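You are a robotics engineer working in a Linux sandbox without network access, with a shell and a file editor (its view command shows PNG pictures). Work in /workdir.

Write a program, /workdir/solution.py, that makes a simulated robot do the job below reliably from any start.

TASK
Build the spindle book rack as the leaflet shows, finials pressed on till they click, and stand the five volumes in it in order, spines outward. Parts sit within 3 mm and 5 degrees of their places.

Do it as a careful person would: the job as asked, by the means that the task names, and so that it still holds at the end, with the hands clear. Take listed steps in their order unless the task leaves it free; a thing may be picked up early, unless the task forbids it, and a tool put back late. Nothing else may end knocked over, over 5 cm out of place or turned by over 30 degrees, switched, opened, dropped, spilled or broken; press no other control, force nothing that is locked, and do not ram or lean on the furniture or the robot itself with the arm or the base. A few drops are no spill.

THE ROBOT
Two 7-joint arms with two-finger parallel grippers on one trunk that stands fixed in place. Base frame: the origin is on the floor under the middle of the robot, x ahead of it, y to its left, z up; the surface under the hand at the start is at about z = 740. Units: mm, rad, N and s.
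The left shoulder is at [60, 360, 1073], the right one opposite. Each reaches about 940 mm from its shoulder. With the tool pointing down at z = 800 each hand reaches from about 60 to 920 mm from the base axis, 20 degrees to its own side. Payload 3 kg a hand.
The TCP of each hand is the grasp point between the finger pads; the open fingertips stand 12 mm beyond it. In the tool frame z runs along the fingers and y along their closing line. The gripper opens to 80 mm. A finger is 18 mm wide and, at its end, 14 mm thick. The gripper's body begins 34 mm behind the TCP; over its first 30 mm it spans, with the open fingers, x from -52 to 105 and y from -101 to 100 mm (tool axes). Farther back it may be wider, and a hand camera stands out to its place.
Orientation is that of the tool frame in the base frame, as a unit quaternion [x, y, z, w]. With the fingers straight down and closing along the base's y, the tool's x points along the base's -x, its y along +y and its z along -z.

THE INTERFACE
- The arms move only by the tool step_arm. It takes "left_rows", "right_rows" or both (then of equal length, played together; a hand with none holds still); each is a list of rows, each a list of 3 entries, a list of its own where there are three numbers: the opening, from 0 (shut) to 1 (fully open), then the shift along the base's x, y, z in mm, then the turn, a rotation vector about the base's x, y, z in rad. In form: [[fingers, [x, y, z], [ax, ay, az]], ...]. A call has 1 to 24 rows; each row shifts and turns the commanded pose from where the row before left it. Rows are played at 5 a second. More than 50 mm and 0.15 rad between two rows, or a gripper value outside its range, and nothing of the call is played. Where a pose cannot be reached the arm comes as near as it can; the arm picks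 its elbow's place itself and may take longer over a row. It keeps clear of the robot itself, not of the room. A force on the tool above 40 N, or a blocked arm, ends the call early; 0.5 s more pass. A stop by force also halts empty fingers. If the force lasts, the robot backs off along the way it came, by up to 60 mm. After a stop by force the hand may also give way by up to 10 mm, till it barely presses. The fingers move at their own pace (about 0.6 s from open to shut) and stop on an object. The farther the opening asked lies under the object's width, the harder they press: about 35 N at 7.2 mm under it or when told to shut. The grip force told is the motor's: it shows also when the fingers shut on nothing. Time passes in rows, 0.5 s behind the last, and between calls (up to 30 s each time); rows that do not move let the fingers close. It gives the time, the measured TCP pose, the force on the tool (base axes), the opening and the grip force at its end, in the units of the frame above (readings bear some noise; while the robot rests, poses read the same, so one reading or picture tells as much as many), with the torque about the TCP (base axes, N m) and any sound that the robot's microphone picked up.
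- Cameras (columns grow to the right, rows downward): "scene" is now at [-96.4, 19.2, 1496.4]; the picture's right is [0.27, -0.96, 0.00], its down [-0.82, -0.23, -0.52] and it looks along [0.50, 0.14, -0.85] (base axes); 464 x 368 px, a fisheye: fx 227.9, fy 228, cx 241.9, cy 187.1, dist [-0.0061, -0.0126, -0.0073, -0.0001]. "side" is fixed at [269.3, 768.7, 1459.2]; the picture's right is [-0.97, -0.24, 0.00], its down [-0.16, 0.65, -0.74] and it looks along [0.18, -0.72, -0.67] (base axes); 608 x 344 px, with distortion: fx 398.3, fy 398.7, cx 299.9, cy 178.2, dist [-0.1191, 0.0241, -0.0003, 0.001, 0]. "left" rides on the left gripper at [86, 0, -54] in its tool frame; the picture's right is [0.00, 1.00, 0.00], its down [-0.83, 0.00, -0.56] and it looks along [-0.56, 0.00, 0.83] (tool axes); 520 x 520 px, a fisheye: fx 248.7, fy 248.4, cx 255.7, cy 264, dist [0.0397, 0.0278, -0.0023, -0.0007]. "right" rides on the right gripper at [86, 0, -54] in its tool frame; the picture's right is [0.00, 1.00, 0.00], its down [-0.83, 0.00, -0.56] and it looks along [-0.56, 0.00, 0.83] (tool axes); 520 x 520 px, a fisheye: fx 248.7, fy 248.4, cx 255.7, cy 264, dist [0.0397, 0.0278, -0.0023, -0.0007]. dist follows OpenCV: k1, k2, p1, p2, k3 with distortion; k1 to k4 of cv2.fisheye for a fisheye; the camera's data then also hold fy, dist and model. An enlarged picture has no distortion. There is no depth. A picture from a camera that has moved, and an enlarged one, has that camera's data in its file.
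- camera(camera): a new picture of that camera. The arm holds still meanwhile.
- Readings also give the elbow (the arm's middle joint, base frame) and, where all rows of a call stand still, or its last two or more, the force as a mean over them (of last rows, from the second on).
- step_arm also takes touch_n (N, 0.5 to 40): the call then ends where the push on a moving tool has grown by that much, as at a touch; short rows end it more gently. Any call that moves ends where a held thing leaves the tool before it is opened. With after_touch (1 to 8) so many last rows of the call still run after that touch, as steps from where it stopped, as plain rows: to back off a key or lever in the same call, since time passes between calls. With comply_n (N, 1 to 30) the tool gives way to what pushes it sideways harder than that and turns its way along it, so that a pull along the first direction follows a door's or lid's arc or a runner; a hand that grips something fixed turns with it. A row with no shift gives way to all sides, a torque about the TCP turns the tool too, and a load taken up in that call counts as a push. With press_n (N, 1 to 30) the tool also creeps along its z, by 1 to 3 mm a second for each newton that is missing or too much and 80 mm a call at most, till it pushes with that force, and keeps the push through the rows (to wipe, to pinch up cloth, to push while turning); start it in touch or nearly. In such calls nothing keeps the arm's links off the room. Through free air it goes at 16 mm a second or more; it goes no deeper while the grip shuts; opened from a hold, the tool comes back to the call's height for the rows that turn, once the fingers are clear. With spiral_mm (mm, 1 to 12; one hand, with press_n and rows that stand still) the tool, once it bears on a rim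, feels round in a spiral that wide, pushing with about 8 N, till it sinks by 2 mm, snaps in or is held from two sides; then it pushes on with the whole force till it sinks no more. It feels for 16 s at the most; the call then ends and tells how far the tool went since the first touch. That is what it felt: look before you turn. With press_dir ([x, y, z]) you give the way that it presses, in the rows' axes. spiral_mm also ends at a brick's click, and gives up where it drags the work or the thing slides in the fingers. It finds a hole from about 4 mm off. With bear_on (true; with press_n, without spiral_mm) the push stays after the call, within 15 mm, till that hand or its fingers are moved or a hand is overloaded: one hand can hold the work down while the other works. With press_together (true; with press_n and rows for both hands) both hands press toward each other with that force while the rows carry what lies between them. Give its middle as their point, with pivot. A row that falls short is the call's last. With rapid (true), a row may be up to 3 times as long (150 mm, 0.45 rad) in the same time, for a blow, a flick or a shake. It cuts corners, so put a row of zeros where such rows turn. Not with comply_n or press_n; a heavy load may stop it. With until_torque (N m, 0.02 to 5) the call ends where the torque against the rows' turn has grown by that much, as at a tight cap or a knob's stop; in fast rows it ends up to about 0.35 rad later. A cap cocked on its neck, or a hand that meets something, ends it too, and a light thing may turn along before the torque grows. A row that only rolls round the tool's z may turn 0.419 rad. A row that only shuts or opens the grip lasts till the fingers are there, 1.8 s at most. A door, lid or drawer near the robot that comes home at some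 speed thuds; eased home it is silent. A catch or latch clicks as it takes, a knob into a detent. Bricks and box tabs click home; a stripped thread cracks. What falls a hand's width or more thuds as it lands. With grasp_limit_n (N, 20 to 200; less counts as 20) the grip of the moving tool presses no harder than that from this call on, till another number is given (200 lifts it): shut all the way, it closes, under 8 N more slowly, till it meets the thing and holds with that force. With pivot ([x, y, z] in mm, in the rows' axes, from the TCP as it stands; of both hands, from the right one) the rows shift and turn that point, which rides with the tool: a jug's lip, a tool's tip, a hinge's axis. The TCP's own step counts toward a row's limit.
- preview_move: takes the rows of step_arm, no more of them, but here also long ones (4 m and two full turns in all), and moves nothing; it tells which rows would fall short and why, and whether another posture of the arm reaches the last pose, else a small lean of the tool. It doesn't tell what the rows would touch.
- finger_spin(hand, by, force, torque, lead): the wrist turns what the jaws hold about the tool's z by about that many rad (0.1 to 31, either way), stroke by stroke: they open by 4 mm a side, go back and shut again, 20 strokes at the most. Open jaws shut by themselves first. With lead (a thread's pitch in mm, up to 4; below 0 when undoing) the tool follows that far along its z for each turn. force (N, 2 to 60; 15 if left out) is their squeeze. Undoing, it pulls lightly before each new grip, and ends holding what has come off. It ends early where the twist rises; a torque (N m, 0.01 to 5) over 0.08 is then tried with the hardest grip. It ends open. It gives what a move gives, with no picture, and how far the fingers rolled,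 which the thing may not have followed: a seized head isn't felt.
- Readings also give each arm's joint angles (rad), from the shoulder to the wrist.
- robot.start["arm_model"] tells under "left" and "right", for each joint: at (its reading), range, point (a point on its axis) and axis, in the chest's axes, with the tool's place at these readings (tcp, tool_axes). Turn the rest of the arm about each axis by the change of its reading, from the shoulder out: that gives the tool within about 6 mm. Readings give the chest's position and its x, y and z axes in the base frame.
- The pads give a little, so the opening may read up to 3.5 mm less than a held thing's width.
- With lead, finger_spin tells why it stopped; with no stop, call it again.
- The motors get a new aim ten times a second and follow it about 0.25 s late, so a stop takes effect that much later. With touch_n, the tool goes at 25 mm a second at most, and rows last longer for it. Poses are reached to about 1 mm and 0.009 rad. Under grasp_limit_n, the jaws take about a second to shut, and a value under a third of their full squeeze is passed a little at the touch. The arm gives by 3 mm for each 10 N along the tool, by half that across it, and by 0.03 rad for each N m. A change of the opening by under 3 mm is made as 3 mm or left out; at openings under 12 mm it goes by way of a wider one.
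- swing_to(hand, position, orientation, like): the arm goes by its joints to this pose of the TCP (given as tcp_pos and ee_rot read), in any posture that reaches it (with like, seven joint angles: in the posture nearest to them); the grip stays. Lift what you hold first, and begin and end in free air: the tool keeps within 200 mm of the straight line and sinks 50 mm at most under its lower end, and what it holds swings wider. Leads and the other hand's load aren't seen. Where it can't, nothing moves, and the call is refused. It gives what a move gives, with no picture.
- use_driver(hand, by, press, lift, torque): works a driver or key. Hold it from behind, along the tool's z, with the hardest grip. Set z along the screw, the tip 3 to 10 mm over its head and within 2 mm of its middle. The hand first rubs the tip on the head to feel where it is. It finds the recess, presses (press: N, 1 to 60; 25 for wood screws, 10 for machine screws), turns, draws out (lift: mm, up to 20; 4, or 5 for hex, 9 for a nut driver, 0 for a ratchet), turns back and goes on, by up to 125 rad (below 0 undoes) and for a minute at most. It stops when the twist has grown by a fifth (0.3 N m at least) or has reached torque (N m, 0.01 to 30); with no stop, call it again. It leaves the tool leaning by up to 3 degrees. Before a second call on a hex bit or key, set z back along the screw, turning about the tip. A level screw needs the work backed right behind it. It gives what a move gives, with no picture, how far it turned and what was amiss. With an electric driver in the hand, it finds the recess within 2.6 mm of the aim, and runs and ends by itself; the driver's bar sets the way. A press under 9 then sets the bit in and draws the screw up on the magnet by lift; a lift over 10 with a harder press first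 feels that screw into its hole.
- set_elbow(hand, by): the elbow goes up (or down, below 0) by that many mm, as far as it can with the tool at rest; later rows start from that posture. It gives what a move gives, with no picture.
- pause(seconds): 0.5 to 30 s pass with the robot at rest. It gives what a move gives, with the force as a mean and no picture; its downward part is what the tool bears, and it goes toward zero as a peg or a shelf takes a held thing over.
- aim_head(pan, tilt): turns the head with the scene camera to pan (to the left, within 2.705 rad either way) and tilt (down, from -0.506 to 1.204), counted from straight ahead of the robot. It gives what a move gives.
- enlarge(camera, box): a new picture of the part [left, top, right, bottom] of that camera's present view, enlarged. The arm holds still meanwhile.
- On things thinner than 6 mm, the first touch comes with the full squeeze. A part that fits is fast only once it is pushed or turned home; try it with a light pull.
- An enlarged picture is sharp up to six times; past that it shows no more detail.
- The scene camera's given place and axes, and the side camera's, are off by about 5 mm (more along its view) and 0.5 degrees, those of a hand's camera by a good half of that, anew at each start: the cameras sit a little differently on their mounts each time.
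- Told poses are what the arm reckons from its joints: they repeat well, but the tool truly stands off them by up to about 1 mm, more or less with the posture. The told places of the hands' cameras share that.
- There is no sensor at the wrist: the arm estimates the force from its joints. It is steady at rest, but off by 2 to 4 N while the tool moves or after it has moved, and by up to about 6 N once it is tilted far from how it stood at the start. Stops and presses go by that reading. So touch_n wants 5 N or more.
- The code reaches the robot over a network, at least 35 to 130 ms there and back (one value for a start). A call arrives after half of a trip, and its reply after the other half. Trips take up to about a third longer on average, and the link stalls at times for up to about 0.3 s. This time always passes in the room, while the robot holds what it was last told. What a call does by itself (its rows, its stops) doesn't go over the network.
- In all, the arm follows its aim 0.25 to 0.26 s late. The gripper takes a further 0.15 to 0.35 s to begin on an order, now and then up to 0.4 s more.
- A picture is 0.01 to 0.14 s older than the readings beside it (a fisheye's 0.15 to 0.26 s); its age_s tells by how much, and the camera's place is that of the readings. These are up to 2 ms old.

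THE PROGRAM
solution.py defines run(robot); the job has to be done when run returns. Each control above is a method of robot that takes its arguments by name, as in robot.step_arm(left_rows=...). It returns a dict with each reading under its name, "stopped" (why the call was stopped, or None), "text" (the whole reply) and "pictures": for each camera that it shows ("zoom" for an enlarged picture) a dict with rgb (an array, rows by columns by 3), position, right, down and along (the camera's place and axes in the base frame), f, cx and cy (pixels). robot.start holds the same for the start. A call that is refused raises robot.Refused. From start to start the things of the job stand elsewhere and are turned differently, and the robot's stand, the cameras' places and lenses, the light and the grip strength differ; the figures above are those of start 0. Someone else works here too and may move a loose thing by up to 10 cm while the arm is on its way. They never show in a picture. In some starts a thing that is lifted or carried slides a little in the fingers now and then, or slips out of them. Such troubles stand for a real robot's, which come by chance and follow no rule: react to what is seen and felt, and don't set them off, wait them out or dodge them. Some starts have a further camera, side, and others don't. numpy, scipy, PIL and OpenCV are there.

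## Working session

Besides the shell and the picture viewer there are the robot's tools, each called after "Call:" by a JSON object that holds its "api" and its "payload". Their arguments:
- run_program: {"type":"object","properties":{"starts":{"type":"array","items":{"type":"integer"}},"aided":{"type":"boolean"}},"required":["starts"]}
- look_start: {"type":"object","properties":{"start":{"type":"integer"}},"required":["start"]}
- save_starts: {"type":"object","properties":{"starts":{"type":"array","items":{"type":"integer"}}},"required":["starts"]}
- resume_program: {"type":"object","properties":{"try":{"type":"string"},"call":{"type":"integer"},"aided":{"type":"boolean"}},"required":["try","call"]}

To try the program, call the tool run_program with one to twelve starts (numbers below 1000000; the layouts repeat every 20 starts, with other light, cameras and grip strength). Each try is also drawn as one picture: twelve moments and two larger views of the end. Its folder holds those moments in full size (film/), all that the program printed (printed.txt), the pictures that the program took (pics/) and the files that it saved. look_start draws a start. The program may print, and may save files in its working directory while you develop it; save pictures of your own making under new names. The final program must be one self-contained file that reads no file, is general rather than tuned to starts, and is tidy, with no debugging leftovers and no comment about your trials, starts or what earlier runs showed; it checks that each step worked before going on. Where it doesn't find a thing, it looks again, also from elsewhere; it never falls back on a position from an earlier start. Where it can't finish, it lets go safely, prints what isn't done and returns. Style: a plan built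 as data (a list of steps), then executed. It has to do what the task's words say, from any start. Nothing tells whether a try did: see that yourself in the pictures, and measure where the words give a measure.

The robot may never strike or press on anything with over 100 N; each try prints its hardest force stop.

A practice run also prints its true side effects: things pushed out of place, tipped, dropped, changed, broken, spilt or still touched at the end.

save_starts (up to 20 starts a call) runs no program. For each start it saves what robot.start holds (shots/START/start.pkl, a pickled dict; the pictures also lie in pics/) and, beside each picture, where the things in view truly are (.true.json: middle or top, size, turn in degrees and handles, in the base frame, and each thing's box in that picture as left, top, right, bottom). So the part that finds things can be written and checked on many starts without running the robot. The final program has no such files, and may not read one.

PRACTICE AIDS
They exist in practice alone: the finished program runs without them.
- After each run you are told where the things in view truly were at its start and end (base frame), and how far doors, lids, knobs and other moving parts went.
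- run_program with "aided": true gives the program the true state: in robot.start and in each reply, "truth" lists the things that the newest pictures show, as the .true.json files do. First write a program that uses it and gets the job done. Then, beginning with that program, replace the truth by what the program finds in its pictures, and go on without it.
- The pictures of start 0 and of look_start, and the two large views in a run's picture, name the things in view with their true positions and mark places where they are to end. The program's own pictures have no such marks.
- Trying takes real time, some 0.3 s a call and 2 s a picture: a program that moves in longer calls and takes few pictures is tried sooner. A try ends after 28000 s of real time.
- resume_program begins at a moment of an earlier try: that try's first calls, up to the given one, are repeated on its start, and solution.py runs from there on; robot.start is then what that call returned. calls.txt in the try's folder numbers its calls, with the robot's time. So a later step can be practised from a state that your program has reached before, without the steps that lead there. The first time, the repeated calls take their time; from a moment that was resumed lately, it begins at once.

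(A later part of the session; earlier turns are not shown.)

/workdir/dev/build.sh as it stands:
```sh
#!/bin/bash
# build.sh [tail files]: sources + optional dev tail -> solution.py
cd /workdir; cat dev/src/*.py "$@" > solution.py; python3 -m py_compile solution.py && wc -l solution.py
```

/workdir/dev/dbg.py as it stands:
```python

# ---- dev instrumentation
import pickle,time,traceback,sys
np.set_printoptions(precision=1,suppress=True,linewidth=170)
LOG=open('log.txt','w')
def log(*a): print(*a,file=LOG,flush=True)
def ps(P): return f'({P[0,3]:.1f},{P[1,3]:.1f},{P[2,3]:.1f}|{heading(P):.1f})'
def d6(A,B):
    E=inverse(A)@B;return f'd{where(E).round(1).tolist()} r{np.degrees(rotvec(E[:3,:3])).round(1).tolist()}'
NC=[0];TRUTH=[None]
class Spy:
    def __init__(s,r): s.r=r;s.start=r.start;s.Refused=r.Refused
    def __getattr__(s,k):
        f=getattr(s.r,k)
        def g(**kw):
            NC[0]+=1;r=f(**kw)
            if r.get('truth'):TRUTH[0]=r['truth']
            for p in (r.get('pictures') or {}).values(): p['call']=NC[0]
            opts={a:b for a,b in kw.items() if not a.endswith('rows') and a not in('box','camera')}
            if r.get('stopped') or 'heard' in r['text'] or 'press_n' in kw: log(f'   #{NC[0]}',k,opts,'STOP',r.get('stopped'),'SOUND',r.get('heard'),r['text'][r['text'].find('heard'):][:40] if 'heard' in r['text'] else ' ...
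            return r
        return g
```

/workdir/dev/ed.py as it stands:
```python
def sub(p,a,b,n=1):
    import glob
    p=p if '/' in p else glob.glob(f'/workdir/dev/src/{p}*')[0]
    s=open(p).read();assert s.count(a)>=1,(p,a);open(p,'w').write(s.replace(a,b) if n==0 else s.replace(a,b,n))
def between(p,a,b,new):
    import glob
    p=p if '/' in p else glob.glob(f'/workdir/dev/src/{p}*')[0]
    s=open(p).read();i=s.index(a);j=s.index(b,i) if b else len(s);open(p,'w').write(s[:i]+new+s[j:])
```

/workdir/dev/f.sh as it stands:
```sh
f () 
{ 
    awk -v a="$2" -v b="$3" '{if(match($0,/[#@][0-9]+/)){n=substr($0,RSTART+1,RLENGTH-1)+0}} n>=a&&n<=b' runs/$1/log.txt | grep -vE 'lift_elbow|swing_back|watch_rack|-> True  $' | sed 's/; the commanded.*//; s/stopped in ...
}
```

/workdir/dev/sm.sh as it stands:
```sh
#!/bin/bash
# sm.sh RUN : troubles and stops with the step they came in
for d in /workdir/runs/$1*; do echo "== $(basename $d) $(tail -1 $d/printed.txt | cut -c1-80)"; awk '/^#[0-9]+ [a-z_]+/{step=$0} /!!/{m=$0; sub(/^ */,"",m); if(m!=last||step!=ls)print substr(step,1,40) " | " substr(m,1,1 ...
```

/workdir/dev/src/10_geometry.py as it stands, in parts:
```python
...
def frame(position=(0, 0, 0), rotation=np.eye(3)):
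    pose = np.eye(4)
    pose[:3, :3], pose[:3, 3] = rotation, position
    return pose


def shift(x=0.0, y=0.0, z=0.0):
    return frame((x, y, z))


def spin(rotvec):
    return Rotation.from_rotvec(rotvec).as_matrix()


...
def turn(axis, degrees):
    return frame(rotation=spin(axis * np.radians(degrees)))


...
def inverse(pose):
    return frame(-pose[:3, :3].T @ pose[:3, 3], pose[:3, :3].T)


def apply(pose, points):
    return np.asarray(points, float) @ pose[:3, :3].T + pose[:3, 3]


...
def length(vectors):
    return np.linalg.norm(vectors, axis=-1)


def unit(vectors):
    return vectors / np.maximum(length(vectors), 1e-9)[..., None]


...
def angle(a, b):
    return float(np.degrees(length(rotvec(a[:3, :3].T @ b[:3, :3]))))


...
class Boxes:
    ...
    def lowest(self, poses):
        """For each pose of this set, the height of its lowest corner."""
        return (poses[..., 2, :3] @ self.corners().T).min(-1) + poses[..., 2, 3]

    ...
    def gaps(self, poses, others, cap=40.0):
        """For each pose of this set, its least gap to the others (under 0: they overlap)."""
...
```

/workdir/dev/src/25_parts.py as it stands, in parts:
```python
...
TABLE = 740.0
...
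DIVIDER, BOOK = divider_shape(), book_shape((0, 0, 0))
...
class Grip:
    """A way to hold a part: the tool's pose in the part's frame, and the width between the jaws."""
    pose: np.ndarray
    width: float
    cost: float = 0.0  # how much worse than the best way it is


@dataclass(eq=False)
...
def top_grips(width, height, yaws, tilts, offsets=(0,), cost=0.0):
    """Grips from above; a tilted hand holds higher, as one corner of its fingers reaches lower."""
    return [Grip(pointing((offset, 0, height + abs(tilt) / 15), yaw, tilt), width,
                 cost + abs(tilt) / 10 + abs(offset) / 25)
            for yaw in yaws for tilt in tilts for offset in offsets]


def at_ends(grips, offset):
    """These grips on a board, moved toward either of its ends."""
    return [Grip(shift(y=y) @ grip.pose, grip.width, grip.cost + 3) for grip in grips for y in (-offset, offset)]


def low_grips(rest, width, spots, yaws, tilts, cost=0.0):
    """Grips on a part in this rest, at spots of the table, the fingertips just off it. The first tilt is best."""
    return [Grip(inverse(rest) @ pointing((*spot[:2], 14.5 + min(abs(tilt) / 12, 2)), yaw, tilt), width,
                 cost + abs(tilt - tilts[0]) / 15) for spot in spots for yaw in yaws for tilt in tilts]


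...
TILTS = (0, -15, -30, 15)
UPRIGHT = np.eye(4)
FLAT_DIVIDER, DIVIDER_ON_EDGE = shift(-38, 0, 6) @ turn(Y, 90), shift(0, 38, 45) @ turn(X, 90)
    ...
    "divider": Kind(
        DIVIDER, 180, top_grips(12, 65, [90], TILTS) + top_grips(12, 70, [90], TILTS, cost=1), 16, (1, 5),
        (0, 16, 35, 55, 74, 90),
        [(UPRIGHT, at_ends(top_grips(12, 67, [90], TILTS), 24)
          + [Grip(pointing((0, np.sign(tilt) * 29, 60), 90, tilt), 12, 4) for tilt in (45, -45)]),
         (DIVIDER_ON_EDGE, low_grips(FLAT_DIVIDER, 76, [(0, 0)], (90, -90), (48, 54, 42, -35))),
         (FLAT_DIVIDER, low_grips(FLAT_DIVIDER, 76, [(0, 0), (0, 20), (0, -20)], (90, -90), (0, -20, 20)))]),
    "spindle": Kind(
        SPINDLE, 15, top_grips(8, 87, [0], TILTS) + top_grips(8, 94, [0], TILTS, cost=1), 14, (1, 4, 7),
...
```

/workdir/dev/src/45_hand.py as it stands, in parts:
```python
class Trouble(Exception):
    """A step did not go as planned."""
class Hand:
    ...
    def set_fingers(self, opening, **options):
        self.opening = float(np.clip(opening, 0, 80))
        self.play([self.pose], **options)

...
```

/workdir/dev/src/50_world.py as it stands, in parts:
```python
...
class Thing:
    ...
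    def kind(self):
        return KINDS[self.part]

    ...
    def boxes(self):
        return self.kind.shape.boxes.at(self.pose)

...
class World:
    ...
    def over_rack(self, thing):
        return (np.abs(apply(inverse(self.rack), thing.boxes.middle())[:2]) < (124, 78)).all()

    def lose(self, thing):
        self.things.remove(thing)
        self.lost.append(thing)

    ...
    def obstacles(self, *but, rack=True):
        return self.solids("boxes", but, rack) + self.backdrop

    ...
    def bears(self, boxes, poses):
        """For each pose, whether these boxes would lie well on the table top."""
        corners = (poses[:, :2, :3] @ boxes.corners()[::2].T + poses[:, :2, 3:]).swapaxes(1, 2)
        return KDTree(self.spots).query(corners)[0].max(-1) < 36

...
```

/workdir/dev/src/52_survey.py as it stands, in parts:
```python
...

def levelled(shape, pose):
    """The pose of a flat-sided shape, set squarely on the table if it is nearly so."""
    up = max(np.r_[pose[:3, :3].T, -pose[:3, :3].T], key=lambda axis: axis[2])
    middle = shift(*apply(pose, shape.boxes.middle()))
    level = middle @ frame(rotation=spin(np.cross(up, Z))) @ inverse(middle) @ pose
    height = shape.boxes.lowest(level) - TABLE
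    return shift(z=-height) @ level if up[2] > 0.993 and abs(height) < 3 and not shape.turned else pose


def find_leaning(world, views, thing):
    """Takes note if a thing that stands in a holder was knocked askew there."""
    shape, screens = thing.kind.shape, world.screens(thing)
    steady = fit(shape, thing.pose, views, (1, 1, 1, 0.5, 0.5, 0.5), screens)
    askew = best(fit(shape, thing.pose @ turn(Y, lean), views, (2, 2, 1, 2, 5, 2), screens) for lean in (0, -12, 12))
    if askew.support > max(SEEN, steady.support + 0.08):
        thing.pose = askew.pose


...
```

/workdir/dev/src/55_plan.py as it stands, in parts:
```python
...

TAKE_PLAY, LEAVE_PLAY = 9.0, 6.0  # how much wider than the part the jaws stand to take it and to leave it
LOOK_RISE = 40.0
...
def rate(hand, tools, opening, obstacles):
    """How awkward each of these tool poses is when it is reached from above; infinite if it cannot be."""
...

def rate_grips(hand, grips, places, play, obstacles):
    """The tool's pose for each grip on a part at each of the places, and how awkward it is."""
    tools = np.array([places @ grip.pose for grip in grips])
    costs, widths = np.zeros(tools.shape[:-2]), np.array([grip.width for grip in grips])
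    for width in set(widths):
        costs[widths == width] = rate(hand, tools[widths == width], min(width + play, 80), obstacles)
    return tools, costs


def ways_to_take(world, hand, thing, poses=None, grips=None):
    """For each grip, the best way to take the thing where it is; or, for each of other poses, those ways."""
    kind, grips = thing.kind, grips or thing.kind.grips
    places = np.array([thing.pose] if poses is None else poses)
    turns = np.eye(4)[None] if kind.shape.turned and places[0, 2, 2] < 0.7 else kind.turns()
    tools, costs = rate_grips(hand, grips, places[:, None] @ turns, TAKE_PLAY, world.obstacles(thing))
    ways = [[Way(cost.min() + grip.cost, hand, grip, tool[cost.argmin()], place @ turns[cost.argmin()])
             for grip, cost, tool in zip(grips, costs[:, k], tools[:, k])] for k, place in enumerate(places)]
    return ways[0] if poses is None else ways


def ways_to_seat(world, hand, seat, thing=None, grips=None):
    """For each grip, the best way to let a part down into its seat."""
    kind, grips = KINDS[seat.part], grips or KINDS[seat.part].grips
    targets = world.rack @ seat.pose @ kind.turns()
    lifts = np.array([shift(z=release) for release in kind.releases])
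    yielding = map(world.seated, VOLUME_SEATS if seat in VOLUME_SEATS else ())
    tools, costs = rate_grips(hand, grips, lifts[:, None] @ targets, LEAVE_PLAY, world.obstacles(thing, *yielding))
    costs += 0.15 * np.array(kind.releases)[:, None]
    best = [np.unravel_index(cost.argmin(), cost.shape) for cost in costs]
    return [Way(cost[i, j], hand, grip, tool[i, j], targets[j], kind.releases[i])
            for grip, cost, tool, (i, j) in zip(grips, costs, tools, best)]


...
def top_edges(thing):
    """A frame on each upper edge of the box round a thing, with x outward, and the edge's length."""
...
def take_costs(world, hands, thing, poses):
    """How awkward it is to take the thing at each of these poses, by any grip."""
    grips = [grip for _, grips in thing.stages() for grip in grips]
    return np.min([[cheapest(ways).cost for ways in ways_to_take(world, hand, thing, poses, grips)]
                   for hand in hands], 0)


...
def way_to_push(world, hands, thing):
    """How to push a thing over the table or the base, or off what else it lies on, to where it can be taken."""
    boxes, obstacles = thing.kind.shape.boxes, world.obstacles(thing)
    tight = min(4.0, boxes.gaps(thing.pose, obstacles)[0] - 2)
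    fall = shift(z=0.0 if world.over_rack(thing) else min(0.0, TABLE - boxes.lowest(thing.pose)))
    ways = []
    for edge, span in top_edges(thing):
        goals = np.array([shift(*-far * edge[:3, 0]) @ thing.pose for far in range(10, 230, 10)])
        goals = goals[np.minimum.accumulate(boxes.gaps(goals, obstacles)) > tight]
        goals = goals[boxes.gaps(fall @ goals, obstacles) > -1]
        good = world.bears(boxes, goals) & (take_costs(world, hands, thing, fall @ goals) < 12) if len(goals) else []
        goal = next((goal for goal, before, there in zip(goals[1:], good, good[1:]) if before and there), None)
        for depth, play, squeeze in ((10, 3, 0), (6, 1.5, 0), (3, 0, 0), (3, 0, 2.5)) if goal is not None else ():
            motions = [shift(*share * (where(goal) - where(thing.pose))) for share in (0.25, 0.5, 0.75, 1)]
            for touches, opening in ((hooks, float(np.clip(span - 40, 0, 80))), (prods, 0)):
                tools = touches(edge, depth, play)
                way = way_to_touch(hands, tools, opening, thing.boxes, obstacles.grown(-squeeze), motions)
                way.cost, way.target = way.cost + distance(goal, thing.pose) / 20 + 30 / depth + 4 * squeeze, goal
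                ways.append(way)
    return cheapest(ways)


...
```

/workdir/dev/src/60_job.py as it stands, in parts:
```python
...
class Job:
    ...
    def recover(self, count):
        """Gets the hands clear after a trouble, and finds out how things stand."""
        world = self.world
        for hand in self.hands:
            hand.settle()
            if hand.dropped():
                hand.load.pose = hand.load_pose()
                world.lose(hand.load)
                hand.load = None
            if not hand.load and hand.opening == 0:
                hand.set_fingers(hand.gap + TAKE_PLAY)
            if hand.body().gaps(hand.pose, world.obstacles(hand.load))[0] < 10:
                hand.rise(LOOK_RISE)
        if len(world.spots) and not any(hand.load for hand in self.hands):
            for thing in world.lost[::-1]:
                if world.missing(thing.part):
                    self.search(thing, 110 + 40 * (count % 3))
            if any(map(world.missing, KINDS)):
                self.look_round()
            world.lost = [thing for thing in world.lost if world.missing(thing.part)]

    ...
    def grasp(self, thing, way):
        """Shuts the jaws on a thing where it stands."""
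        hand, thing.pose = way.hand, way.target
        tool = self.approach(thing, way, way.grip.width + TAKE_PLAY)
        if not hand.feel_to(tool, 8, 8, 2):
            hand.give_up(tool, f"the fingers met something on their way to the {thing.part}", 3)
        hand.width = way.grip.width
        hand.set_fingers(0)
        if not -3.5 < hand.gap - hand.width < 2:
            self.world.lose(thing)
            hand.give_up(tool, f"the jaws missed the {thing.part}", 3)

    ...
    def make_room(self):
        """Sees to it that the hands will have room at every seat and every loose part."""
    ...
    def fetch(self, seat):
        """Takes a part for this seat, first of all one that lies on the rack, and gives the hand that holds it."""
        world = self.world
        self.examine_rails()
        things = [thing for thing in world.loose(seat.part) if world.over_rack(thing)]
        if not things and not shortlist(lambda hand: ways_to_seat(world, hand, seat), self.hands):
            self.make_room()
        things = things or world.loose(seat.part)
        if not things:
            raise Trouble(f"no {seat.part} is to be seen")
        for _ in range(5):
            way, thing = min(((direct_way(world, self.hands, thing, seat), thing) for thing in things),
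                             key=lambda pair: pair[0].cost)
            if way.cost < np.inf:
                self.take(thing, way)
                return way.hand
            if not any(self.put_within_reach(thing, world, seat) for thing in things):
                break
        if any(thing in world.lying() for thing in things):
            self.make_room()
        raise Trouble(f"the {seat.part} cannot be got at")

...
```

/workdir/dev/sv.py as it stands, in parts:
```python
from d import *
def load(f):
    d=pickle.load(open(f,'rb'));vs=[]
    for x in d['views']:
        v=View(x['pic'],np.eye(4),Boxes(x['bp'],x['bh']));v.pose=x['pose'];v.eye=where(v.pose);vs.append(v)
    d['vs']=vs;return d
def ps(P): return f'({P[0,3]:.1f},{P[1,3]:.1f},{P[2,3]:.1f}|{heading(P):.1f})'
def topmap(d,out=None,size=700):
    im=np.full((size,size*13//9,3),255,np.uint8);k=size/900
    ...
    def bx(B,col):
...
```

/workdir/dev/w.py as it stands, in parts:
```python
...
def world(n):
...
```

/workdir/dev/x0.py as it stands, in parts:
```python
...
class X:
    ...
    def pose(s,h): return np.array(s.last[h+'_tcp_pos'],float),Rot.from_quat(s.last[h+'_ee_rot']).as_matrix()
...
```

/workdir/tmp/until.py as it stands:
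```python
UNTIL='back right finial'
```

```bash
cd /workdir && cp -r dev/src tmp/src_bak9 && cat > tmp/e1.py <<'E'
from ed import *
sub('25','''    cost: float = 0.0  # how much worse than the best way it is
''','''    cost: float = 0.0  # how much worse than the best way it is
    play: float = 9.0  # how much wider than the part the jaws stand to take it
''')
sub('25','''def low_grips(''','''def snug(grips):
    """These grips as a last resort: higher up, and with the jaws hardly wider than the part."""
    return [Grip(grip.pose @ shift(z=-5), grip.width, grip.cost + 10, 3.5) for grip in grips]


def low_grips(''')
sub('25','''        DIVIDER, 180, top_grips(12, 65, [90], TILTS) + top_grips(12, 70, [90], TILTS, cost=1), 16, (1, 5),
        (0, 16, 35, 55, 74, 90),
''','''        DIVIDER, 180, top_grips(12, 65, [90], TILTS) + top_grips(12, 70, [90], TILTS, cost=1)
        + snug(top_grips(12, 70, [90], TILTS)), 16, (1, 5), (0, 16, 35, 55, 74, 90),
''')
sub('25','''         (FLAT_DIVIDER, low_grips(FLAT_DIVIDER, 76, [(0, 0), (0, 20), (0, -20)], (90, -90), (0, -20, 20)))]),''',
'''         (FLAT_DIVIDER, low_grips(FLAT_DIVIDER, 76, [(0, 0), (0, 20), (0, -20)], (90, -90), (0, -20, 20))
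          + snug(low_grips(FLAT_DIVIDER, 76, [(0, 0), (0, 20), (0, -20)], (90, -90), (0, -20, 20))))]),''')
sub('55','''TAKE_PLAY, LEAVE_PLAY = 9.0, 6.0  # how much wider than the part the jaws stand to take it and to leave it''','''LEAVE_PLAY = 6.0  # how much wider than a part the jaws stand to leave it''')
between('55','def rate_grips(','def ways_to_take(','''def rate_grips(hand, grips, places, obstacles, play=None):
    """The tool's pose for each grip on a part at each of the places, and how awkward it is."""
    tools = np.array([places @ grip.pose for grip in grips])
    openings = np.array([min(grip.width + (play or grip.play), 80) for grip in grips])
    costs = np.zeros(tools.shape[:-2])
    for opening in set(openings):
        costs[openings == opening] = rate(hand, tools[openings == opening], opening, obstacles)
    return tools, costs


''')
sub('55','places[:, None] @ turns, TAKE_PLAY, world.obstacles(thing))','places[:, None] @ turns, world.obstacles(thing))')
sub('55','lifts[:, None] @ targets, LEAVE_PLAY, world.obstacles(thing, *yielding))','lifts[:, None] @ targets, world.obstacles(thing, *yielding), LEAVE_PLAY)')
sub('60','hand.set_fingers(hand.gap + TAKE_PLAY)','hand.set_fingers(hand.gap + Grip.play)')
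sub('60','way.grip.width + TAKE_PLAY','way.grip.width + way.grip.play')
between('52','def levelled(','def find_leaning(','''def laid(shape, pose):
    """How a shape that leans like that will lie once nothing but the table bears it."""
    middle = shift(*apply(pose, shape.boxes.middle()))
    poses = np.array([middle @ frame(rotation=spin(np.arccos(min(up[2], 1)) * unit(np.cross(up, Z))))
                      @ inverse(middle) @ pose for up in np.r_[pose[:3, :3].T, -pose[:3, :3].T] if up[2] > 0.5])
    heights = shape.boxes.lowest(poses) - TABLE
    return shift(z=-heights.max()) @ poses[heights.argmax()]


def levelled(shape, pose):
    """The pose of a flat-sided shape, set squarely on the table if it is nearly so."""
    level, middle = laid(shape, pose), shape.boxes.middle()
    near = angle(level, pose) < 6.8 and length(apply(level, middle) - apply(pose, middle)) < 3
    return level if near and not shape.turned else pose


''')
sub('55','''    fall = shift(z=0.0 if world.over_rack(thing) else min(0.0, TABLE - boxes.lowest(thing.pose)))
    ways = []
    for edge, span in top_edges(thing):
        goals = np.array([shift(*-far * edge[:3, 0]) @ thing.pose for far in range(10, 230, 10)])
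        goals = goals[np.minimum.accumulate(boxes.gaps(goals, obstacles)) > tight]
        goals = goals[boxes.gaps(fall @ goals, obstacles) > -1]
        good = world.bears(boxes, goals) & (take_costs(world, hands, thing, fall @ goals) < 12) if len(goals) else []
''','''    fall = np.eye(4) if world.over_rack(thing) else inverse(thing.pose) @ laid(thing.kind.shape, thing.pose)
    ways = []
    for edge, span in top_edges(thing):
        paths = np.array([[shift(*-far * (edge @ turn(Z, skew))[:3, 0]) @ thing.pose for far in range(10, 230, 10)]
                          for skew in (0, -6, 6)])
        goals = max((path[np.minimum.accumulate(boxes.gaps(path, obstacles)) > tight] for path in paths), key=len)
        goals = goals[boxes.gaps(goals @ fall, obstacles) > -1]
        good = world.bears(boxes, goals) & (take_costs(world, hands, thing, goals @ fall) < 12) if len(goals) else []
''')
sub('60','''            self.make_room()
        raise Trouble(f"the {seat.part} cannot be got at")''','''            self.make_room()
        for thing in things:
            if 0.1 < thing.pose[2, 2] < 0.99:  # what leans may have slid down since it was seen
                world.lose(thing)
        raise Trouble(f"the {seat.part} cannot be got at")''')
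E
dev/py tmp/e1.py; grep -n "TAKE_PLAY" dev/*.py dev/src/*.py; sed -n 1,60p dev/src/10_geometry.py; dev/build.sh && dev/py dev/t1.py | grep -v found
```

```text
import contextlib
import copy
import itertools
from dataclasses import dataclass

import cv2
import numpy as np
from scipy import fft
from scipy.spatial import KDTree
from scipy.spatial.transform import Rotation

# ---------------------------------------------------------------- geometry
# Poses are 4 x 4 matrices in the base frame, lengths are mm, named angles are degrees.

X, Y, Z = np.eye(3)


def frame(position=(0, 0, 0), rotation=np.eye(3)):
    pose = np.eye(4)
    pose[:3, :3], pose[:3, 3] = rotation, position
    return pose


def shift(x=0.0, y=0.0, z=0.0):
    return frame((x, y, z))


def spin(rotvec):
    return Rotation.from_rotvec(rotvec).as_matrix()


def rotvec(rotation):
    return Rotation.from_matrix(rotation).as_rotvec()


def turn(axis, degrees):
    return frame(rotation=spin(axis * np.radians(degrees)))


def flat(x, y, z, yaw=0.0):
    return shift(x, y, z) @ turn(Z, yaw)


def nudge(six):
    """The small motion with these three shifts (mm) and three turns (rad)."""
    return frame(six[:3], spin(six[3:]))


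def inverse(pose):
    return frame(-pose[:3, :3].T @ pose[:3, 3], pose[:3, :3].T)


def apply(pose, points):
    return np.asarray(points, float) @ pose[:3, :3].T + pose[:3, 3]


def where(pose):
    return pose[:3, 3].copy()


2397 solution.py
 known divider (547.7,-152.9,746.0|86.0) 0.35 0.78 t15
2 (544.4,-200.7,746.0|86.0) direct inf take [inf] lodged True push -
2 (549.3,-152.9,745.6|85.8) direct inf take [inf] lodged True push -
2 (539.3,-68.0,745.2|-93.0) direct inf take [inf] lodged False push inf
0.5 (544.4,-200.7,746.0|86.0) direct inf take [inf] lodged True push -
0.5 (549.3,-152.9,745.6|85.8) direct inf take [inf] lodged True push -
0.5 (539.3,-68.0,745.2|-93.0) direct inf take [inf] lodged False push inf
-1 (544.4,-200.7,746.0|86.0) direct 20.4 take [18.3] lodged True push -
-1 (549.3,-152.9,745.6|85.8) direct inf take [inf] lodged True push -
-1 (539.3,-68.0,745.2|-93.0) direct inf take [inf] lodged False push inf
 known divider (521.1,-204.8,746.0|90.6) 0.38 0.72 t18
 known divider (520.1,-108.8,746.0|90.6) 0.79 0.79 t1
 known spindle (634.3,-193.2,748.0|90.5) 0.74 0.74 t1
 known spindle (633.9,-143.2,748.0|90.5) 0.75 0.75 t1
2 (521.7,-201.7,747.0|90.0) direct 19.1 take [16.9] lodged True push -
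2 (520.1,-108.8,746.0|90.6) direct 4.6 take [1.4] lodged True push -
2 (522.6,-152.8,750.2|-89.5) direct inf take [inf] lodged True push -
0.5 (521.7,-201.7,747.0|90.0) direct 19.1 take [16.9] lodged True push -
0.5 (520.1,-108.8,746.0|90.6) direct 4.6 take [1.4] lodged True push -
0.5 (522.6,-152.8,750.2|-89.5) direct inf take [inf] lodged True push -
-1 (521.7,-201.7,747.0|90.0) direct 15.1 take [12.7] lodged True push -
-1 (520.1,-108.8,746.0|90.6) direct 4.6 take [1.4] lodged True push -
-1 (522.6,-152.8,750.2|-89.5) direct inf take [inf] lodged True push -
```

```bash
cd /workdir && cat > tmp/e2.py <<'E'
from ed import *
sub('25','''        DIVIDER, 180, top_grips(12, 65, [90], TILTS) + top_grips(12, 70, [90], TILTS, cost=1)
        + snug(top_grips(12, 70, [90], TILTS)), 16, (1, 5), (0, 16, 35, 55, 74, 90),
        [(UPRIGHT, at_ends(top_grips(12, 67, [90], TILTS), 24)
''','''        DIVIDER, 180, top_grips(12, 65, [90], TILTS) + top_grips(12, 70, [90], TILTS, cost=1), 16, (1, 5),
        (0, 16, 35, 55, 74, 90),
        [(UPRIGHT, at_ends(top_grips(12, 67, [90], TILTS), 24) + snug(top_grips(12, 70, [90], TILTS))
''')
E
dev/py tmp/e2.py; echo "UNTIL='back left spindle'" > tmp/until.py; python3 dev/res.py 062_start346 'divider 2'; dev/build.sh dev/dbg.py dev/t_main.py dev/resume.py tmp/until.py dev/t_go.py; cat dev/t_go.py; cat dev/res.py
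```

```text
062_start346 241
2597 solution.py

def run(robot):
    job=begin(robot);t=time.time()
    steps=[('survey',Job.survey),('room',Job.make_room)]+[(s.name,Job.build_up_to,s) for s in SEATS]+[('withdraw',Job.withdraw)]
    try:
        for name,*f in steps:
            if name==globals().get('UNTIL'):break
            if globals().get('FROM') and name!=FROM and not STATES: continue
            mark(job,name);job.attempt(*f)
    except Exception: log(traceback.format_exc());print(name,traceback.format_exc().split('\n')[-2][-70:])
    finish(job);verdict(job)
# res.py RUN STEPNAME -> dev/resume.py with the embedded state; prints the call number
import pickle,glob,sys,zlib,base64
run=sorted(glob.glob(f'/workdir/runs/{sys.argv[1]}*'))[-1];d=pickle.load(open(run+'/rec.pkl','rb'))
s=[s for n,s in d['states'] if n==sys.argv[2]][-1]
open('/workdir/dev/resume.py','w').write(f"RESUME={base64.b64encode(zlib.compress(pickle.dumps(dict(state=s,start=d['start']))))!r}\nFROM={sys.argv[-1]!r}\n")
print(run.split('/')[-1],s['call'])
```

Call:
{"api": "resume_program", "payload": {"try": "062_start346", "call": 241, "aided": true}}

```text
start 346: the program ran to its end; ended at 1194 s after 656 calls; force stops 0; side effects: none; picture: runs/065_start346/film.png
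truly, at the start (base frame, mm): rack base middle [582.0, 58.0, 757.0], turned -92.0 degrees; spindle middle [645.0, -110.0, 796.0], turned 0.0 degrees; spindle middle [645.0, -160.0, 796.0], turned 0.0 degrees; spindle middle [645.0, -210.0, 796.0], turned 0.0 degrees; spindle middle [645.0, -260.0, 796.0], turned 0.0 degrees; long rail middle [454.0, 96.0, 747.0], turned -101.0 degrees; short rail middle [383.0, 153.0, 747.0], turned -175.0 degrees; short rail middle [374.0, -89.0, 747.0], turned 49.0 degrees; divider middle [549.0, -152.0, 784.0], turned -94.0 degrees; divider middle [545.0, -200.0, 784.0], turned -94.0 degrees; divider middle [542.0, -248.0, 784.0], turned -94.0 degrees; divider middle [539.0, -296.0, 784.0], turned -94.0 degrees; red volume middle [605.0, 395.0, 817.0], turned -90.0 degrees; blue volume middle [469.0, 296.0, 817.0], turned -90.0 degrees; yellow volume middle [605.0, 329.0, 817.0], turned -90.0 degrees; green volume middle [605.0, 263.0, 817.0], turned -90.0 degrees
truly, at the end (base frame, mm): rack base middle [525.0, 70.0, 757.0], turned -100.0 degrees; spindle middle [645.0, -110.0, 796.0], turned 0.0 degrees; spindle middle [645.0, -160.0, 796.0], turned 0.0 degrees; spindle middle [645.0, -210.0, 796.0], turned 0.0 degrees; spindle middle [645.0, -260.0, 796.0], turned 0.0 degrees; long rail middle [530.0, -430.0, 747.0], turned 165.0 degrees; short rail middle [469.0, -520.0, 747.0], turned -150.0 degrees; short rail middle [410.0, -610.0, 747.0], turned -120.0 degrees; divider middle [514.0, 52.0, 796.0], turned -100.0 degrees; divider middle [521.0, 91.0, 796.0], turned -100.0 degrees; divider middle [380.0, -39.0, 746.0], turned 0.0 degrees; divider middle [528.0, 130.0, 796.0], turned -100.0 degrees; red volume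 middle [605.0, 395.0, 817.0], turned -90.0 degrees; blue volume middle [469.0, 296.0, 817.0], turned -90.0 degrees; yellow volume middle [605.0, 329.0, 817.0], turned -90.0 degrees; green volume middle [605.0, 263.0, 817.0], turned -90.0 degrees
divider 4 <run_path>.Trouble: the right hand finds no free way
off: divider 4:[-39.2, 0.3, 0.0]t0 back left spindle:[257.9, 93.4, -12.0]t0 back right spindle:[54.9, 93.4, -12.0]t0 front left spindle:[257.9, 205.4, -12.0]t0 12 clicks 0 245 MB
```

```bash
cd /workdir && dev/sm.sh 065 40; . dev/f.sh; f 065_start346 480 660 170 | cut -c1-170 | head -120
```

```text
== 065_start346 off: divider 4:[-39.2, 0.3, 0.0]t0 back left spindle:[257.9, 93.4, -12.0]t0 back
#241 install divider 2 | !! the divider slipped out of the jaws
#395 install divider 4 | !! the divider is not where it was
#490 install divider 4 | !! the divider is not where it was
#539 install divider 4 | !! the divider is not where it was
#587 install divider 4 | !! the fingers met something on their way to the divider
#630 install divider 4 | !! the fingers met something on their way to the divider
#649 install divider 4 | !! the fingers met something on their way to the divider
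#657 install divider 4 | !! the fingers met something on their way to the divider
#665 install divider 4 | !! the right arm does not reach that far
#676 install divider 4 | !! the right hand finds no free way
#713 install divider 4 | !! the right hand finds no free way
#750 install divider 4 | !! the right hand finds no free way
#787 install divider 4 | !! the right hand finds no free way
#824 install divider 4 | !! the right hand finds no free way
#861 install divider 4 | !! the right hand finds no free way
  search @490 s0.77 d[0.7,-0.2,0.0] r[-0.1,-0.4,-0.0]
#490 install divider 4
 #490 push divider(436.3,-113.1,744.1|-113.7) Way[right c7.9 [507.0,-108.0,789.0] yaw66 lean[0.0,0.0] rel0.0]
  resting @496 s0.80 d[0.1,-0.4,0.1] r[-0.1,-0.0,-0.1]
  resting @502 s0.12 d[0.3,3.8,-0.6] r[0.9,0.0,0.5]
  !! the divider is not where it was
 !! the divider is not where it was
#502 recover 1
 #505 search divider(371.9,-85.1,744.3|-113.9) 150
  #522 find_fallen (.,.)
   -> M(435.7,-113.4,744.8|66.4) s0.82t60 M(430.0,-118.7,765.4|12.6) s0.54t84 M(468.9,87.3,773.9|2.5) s0.40t14  (5s)
  search @539 s0.77 d[0.6,-0.3,0.4] r[0.0,-0.5,0.3]
#539 install divider 4
 #539 push divider(436.2,-112.9,744.5|-113.1) Way[right c7.8 [468.0,-39.0,790.0] yaw67 lean[0.0,0.0] rel0.0]
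  resting @545 s0.89 d[-0.0,-0.1,-0.4] r[-0.0,0.0,-0.0]
  resting @551 s0.13 d[-1.1,1.0,2.2] r[0.9,-0.0,0.5]
  !! the divider is not where it was
 !! the divider is not where it was
#551 recover 2
 #553 search divider(424.2,-140.4,744.3|-113.1) 190
  #570 find_fallen (.,.)
   -> M(429.3,-127.7,744.4|67.5) s0.87t78 M(471.5,-65.6,760.5|68.2) s0.45t102 M(508.6,-54.1,765.7|87.3) s0.44t37  (7s)
  search @587 s0.76 d[-0.5,-0.0,0.4] r[0.1,-0.1,-0.1]
#587 install divider 4
 #587 detour divider(429.5,-127.5,745.0|-113.2) divider 4
  -> (Way[left c14.9 [425.0,-88.0,766.0] yaw-24 lean[12.0,0.0] rel0.0],Way[left c11.3 [380.0,-20.0,760.0] yaw-90 lean[-0.0,0.0] rel0.0])  
 #587 relocate divider(429.5,-127.5,745.0|-113.2) Way[left c14.9 [425.0,-88.0,766.0] yaw-24 lean[12.0,0.0] rel0.0] Way[left c11.3 [380.0,-20.0,760.0] yaw-90 lean[-0.0,0.0
  #587 grasp divider(429.5,-127.5,745.0|-113.2) Way[left c14.9 [425.0,-88.0,766.0] yaw-24 lean[12.0,0.0] rel0.0]
   resting @598 s0.83 d[0.9,-0.0,0.9] r[0.4,-0.0,-0.1]
   -> None gap74.9 
  #602 set_down Way[left c11.3 [380.0,-20.0,760.0] yaw-90 lean[-0.0,0.0] rel0.0]
   load @609 s0.70 d[0.2,0.0,-0.0] r[0.0,0.0,0.0] T[-0.2,0.6,0.9] y-34 t91
   #610 step_arm {'touch_n': 6} STOP row 9 (left hand): the force on the tool changed by as much as was asked
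   resting @614 s0.88 d[0.8,0.3,0.3] r[0.0,0.0,-0.0]
 #614 detour divider(342.3,-39.7,745.2|-0.0) divider 4
  -> (Way[right c2.6 [380.0,-40.0,756.0] yaw-90 lean[0.0,48.0] rel0.0],Way[right c2.7 [385.0,-19.0,785.0] yaw120 lean[0.0,-42.0] rel0.0])  
 #614 relocate divider(342.3,-39.7,745.2|-0.0) Way[right c2.6 [380.0,-40.0,756.0] yaw-90 lean[0.0,48.0] rel0.0] Way[right c2.7 [385.0,-19.0,785.0] yaw120 lean[0.0,-42.0] 
  #614 grasp divider(342.3,-39.7,745.2|-0.0) Way[right c2.6 [380.0,-40.0,756.0] yaw-90 lean[0.0,48.0] rel0.0]
   resting @624 s0.89 d[-0.6,0.8,-0.3] r[0.1,0.0,-0.0]
   #627 OFF right d[-0.1,3.8,-3.9] r[-1.1,-0.1,-0.1] q [-0.67,1.17,0.9,2.28,-2.53,-0.04,-2.33] plan [0.94,0.41,-0.3,2.48,1.77,0.81,-3.65] time_s: 1021.7 left_tcp_pos: [16
   #628 step_arm {'touch_n': 8} STOP row 2 (right hand): the force on the tool changed by as much as was asked
   !! the fingers met something on their way to the divider
  !! the fingers met something on their way to the divider
 !! the fingers met something on their way to the divider
#628 recover 3
#630 install divider 4
 #630 detour divider(342.1,-38.9,745.8|-0.1) divider 4
  -> (Way[left c1.6 [380.0,-39.0,756.0] yaw-90 lean[-0.0,48.0] rel0.0],Way[left c4.2 [385.0,-19.0,785.0] yaw-240 lean[-0.0,-42.0] rel0.0])  
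 #630 relocate divider(342.1,-38.9,745.8|-0.1) Way[left c1.6 [380.0,-39.0,756.0] yaw-90 lean[-0.0,48.0] rel0.0] Way[left c4.2 [385.0,-19.0,785.0] yaw-240 lean[-0.0,-42.0]
  #630 grasp divider(342.1,-38.9,745.8|-0.1) Way[left c1.6 [380.0,-39.0,756.0] yaw-90 lean[-0.0,48.0] rel0.0]
   resting @645 s0.87 d[-0.1,-0.3,0.1] r[0.0,0.0,-0.0]
   #647 step_arm {'touch_n': 8} STOP row 2 (left hand): the force on the tool changed by as much as was asked
   !! the fingers met something on their way to the divider
  !! the fingers met something on their way to the divider
 !! the fingers met something on their way to the divider
#647 recover 4
#649 install divider 4
 #649 detour divider(342.2,-39.2,745.9|-0.1) divider 4
  -> (Way[left c4.3 [380.0,-39.0,756.0] yaw-90 lean[-0.0,48.0] rel0.0],Way[left c4.2 [385.0,-19.0,785.0] yaw-240 lean[-0.0,-42.0] rel0.0])  
 #649 relocate divider(342.2,-39.2,745.9|-0.1) Way[left c4.3 [380.0,-39.0,756.0] yaw-90 lean[-0.0,48.0] rel0.0] Way[left c4.2 [385.0,-19.0,785.0] yaw-240 lean[-0.0,-42.0]
  #649 grasp divider(342.2,-39.2,745.9|-0.1) Way[left c4.3 [380.0,-39.0,756.0] yaw-90 lean[-0.0,48.0] rel0.0]
   resting @653 s0.89 d[0.2,0.0,0.4] r[-0.1,0.0,0.0]
   #655 step_arm {'touch_n': 8} STOP row 2 (left hand): the force on the tool changed by as much as was asked
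   !! the fingers met something on their way to the divider
  !! the fingers met something on their way to the divider
 !! the fingers met something on their way to the divider
#655 recover 5
#657 install divider 4
 #657 detour divider(342.6,-39.2,745.7|-0.0) divider 4
  -> (Way[left c7.3 [381.0,-39.0,756.0] yaw-90 lean[0.0,48.0] rel0.0],Way[left c4.2 [385.0,-19.0,785.0] yaw-240 lean[-0.0,-42.0] rel0.0])  
 #657 relocate divider(342.6,-39.2,745.7|-0.0) Way[left c7.3 [381.0,-39.0,756.0] yaw-90 lean[0.0,48.0] rel0.0] Way[left c4.2 [385.0,-19.0,785.0] yaw-240 lean[-0.0,-42.0] 
  #657 grasp divider(342.6,-39.2,745.7|-0.0) Way[left c7.3 [381.0,-39.0,756.0] yaw-90 lean[0.0,48.0] rel0.0]
```

```bash
cd /workdir && . dev/f.sh; f 065_start346 657 720 260 | head -40; ls runs/065_start346; sed -n '620,634p' runs/065_start346/calls.txt | cut -c1-250; cat dev/dbg.py | cut -c1-260
```

```text
#657 install divider 4
 #657 detour divider(342.6,-39.2,745.7|-0.0) divider 4
  -> (Way[left c7.3 [381.0,-39.0,756.0] yaw-90 lean[0.0,48.0] rel0.0],Way[left c4.2 [385.0,-19.0,785.0] yaw-240 lean[-0.0,-42.0] rel0.0])  
 #657 relocate divider(342.6,-39.2,745.7|-0.0) Way[left c7.3 [381.0,-39.0,756.0] yaw-90 lean[0.0,48.0] rel0.0] Way[left c4.2 [385.0,-19.0,785.0] yaw-240 lean[-0.0,-42.0] rel0.0]
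  #657 grasp divider(342.6,-39.2,745.7|-0.0) Way[left c7.3 [381.0,-39.0,756.0] yaw-90 lean[0.0,48.0] rel0.0]
   resting @661 s0.87 d[-0.1,-0.2,-0.1] r[-0.0,0.0,0.0]
   #663 step_arm {'touch_n': 8} STOP row 2 (left hand): the force on the tool changed by as much as was asked
   !! the fingers met something on their way to the divider
  !! the fingers met something on their way to the divider
 !! the fingers met something on their way to the divider
#663 recover 6
#665 install divider 4
 #665 detour divider(342.5,-39.4,745.7|0.0) divider 4
  -> (Way[right c5.4 [381.0,-39.0,756.0] yaw-90 lean[-0.0,48.0] rel0.0],Way[right c2.7 [385.0,-19.0,785.0] yaw120 lean[0.0,-42.0] rel0.0])  
 #665 relocate divider(342.5,-39.4,745.7|0.0) Way[right c5.4 [381.0,-39.0,756.0] yaw-90 lean[-0.0,48.0] rel0.0] Way[right c2.7 [385.0,-19.0,785.0] yaw120 lean[0.0,-42.0] rel0.0]
  #665 grasp divider(342.5,-39.4,745.7|0.0) Way[right c5.4 [381.0,-39.0,756.0] yaw-90 lean[-0.0,48.0] rel0.0]
   #674 UNREACHED right (440.3,-336.1,859.9|-67.9) -> (380.5,-39.4,796.2|90.0) q0 [-0.19,-0.03,0.86,2.65,1.71,0.65,0.72] q [1.45,0.88,-0.95,2.25,2.88,-0.53,2.06] plan [0.33,0.06,-0.0,2.71,-1.31,0.87,-0.49] .531,2.058] right_elbow: [160.0,-97.1,1238.9] right ha
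   !! the right arm does not reach that far
  !! the right arm does not reach that far
 !! the right arm does not reach that far
#674 recover 7
#676 install divider 4
 #676 detour divider(342.5,-39.4,745.7|0.0) divider 4
  -> (Way[left c10.3 [381.0,-39.0,756.0] yaw-90 lean[-0.0,48.0] rel0.0],Way[left c4.2 [385.0,-19.0,785.0] yaw-240 lean[-0.0,-42.0] rel0.0])  
 #676 relocate divider(342.5,-39.4,745.7|0.0) Way[left c10.3 [381.0,-39.0,756.0] yaw-90 lean[-0.0,48.0] rel0.0] Way[left c4.2 [385.0,-19.0,785.0] yaw-240 lean[-0.0,-42.0] rel0.0]
  #676 grasp divider(342.5,-39.4,745.7|0.0) Way[left c10.3 [381.0,-39.0,756.0] yaw-90 lean[-0.0,48.0] rel0.0]
   #679 SHORT right (440.4,-336.1,859.9|-67.9) -> (440.4,-336.1,955.1|-67.9) q [1.45,0.88,-0.95,2.25,2.88,-0.53,2.06] plan [0.33,0.06,-0.0,2.71,-1.32,0.87,-0.49] 1 right hand would fall short: row 1 (row 1: joint 5,6 at its end (1 is at the shoulder); short by
   !! the right hand finds no free way
  !! the right hand finds no free way
 !! the right hand finds no free way
#711 recover 8
#713 install divider 4
 #713 detour divider(342.5,-39.4,745.7|0.0) divider 4
  -> (Way[left c10.3 [381.0,-39.0,756.0] yaw-90 lean[-0.0,48.0] rel0.0],Way[left c4.2 [385.0,-19.0,785.0] yaw-240 lean[-0.0,-42.0] rel0.0])  
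 #713 relocate divider(342.5,-39.4,745.7|0.0) Way[left c10.3 [381.0,-39.0,756.0] yaw-90 lean[-0.0,48.0] rel0.0] Way[left c4.2 [385.0,-19.0,785.0] yaw-240 lean[-0.0,-42.0] rel0.0]
  #713 grasp divider(342.5,-39.4,745.7|0.0) Way[left c10.3 [381.0,-39.0,756.0] yaw-90 lean[-0.0,48.0] rel0.0]
   #716 SHORT right (440.4,-336.1,859.9|-67.9) -> (440.4,-336.1,955.1|-67.9) q [1.45,0.88,-0.95,2.25,2.88,-0.53,2.06] plan [0.33,0.06,-0.0,2.71,-1.32,0.87,-0.49] 1 right hand would fall short: row 1 (row 1: joint 5,6 at its end (1 is at the shoulder); short by
   !! the right hand finds no free way
  !! the right hand finds no free way
 !! the right hand finds no free way
calls.txt
film
film.png
log.txt
pics
printed.txt
rec.pkl
solution.py
620 996.6 s step_arm
621 998.5 s step_arm
622 1003.9 s step_arm
623 1005.0 s pause
624 1005.2 s enlarge
625 1010.7 s step_arm
626 1016.1 s step_arm
627 1021.7 s step_arm
628 1022.8 s step_arm
629 1024.0 s pause
630 1025.1 s pause
631 1027.8 s step_arm
632 1029.0 s set_elbow
633 1029.1 s preview_move
634 1031.4 s step_arm

# ---- dev instrumentation
import pickle,time,traceback,sys
np.set_printoptions(precision=1,suppress=True,linewidth=170)
LOG=open('log.txt','w')
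def log(*a): print(*a,file=LOG,flush=True)
def ps(P): return f'({P[0,3]:.1f},{P[1,3]:.1f},{P[2,3]:.1f}|{heading(P):.1f})'
def d6(A,B):
    E=inverse(A)@B;return f'd{where(E).round(1).tolist()} r{np.degrees(rotvec(E[:3,:3])).round(1).tolist()}'
NC=[0];TRUTH=[None]
class Spy:
    def __init__(s,r): s.r=r;s.start=r.start;s.Refused=r.Refused
    def __getattr__(s,k):
        f=getattr(s.r,k)
        def g(**kw):
            NC[0]+=1;r=f(**kw)
            if r.get('truth'):TRUTH[0]=r['truth']
            for p in (r.get('pictures') or {}).values(): p['call']=NC[0]
            opts={a:b for a,b in kw.items() if not a.endswith('rows') and a not in('box','camera')}
            if r.get('stopped') or 'heard' in r['text'] or 'press_n' in kw: log(f'   #{NC[0]}',k,opts,'STOP',r.get('stopped'),'SOUND',r.get('heard'),r['text'][r['text'].find('heard'):][:40] if 'heard' in r['text'] else '')
            return r
        return g
```

```bash
cd /workdir && dev/py dev/r.py 065_start346 490n 496 624 645 653 map-1
```

```text
(no output)
```

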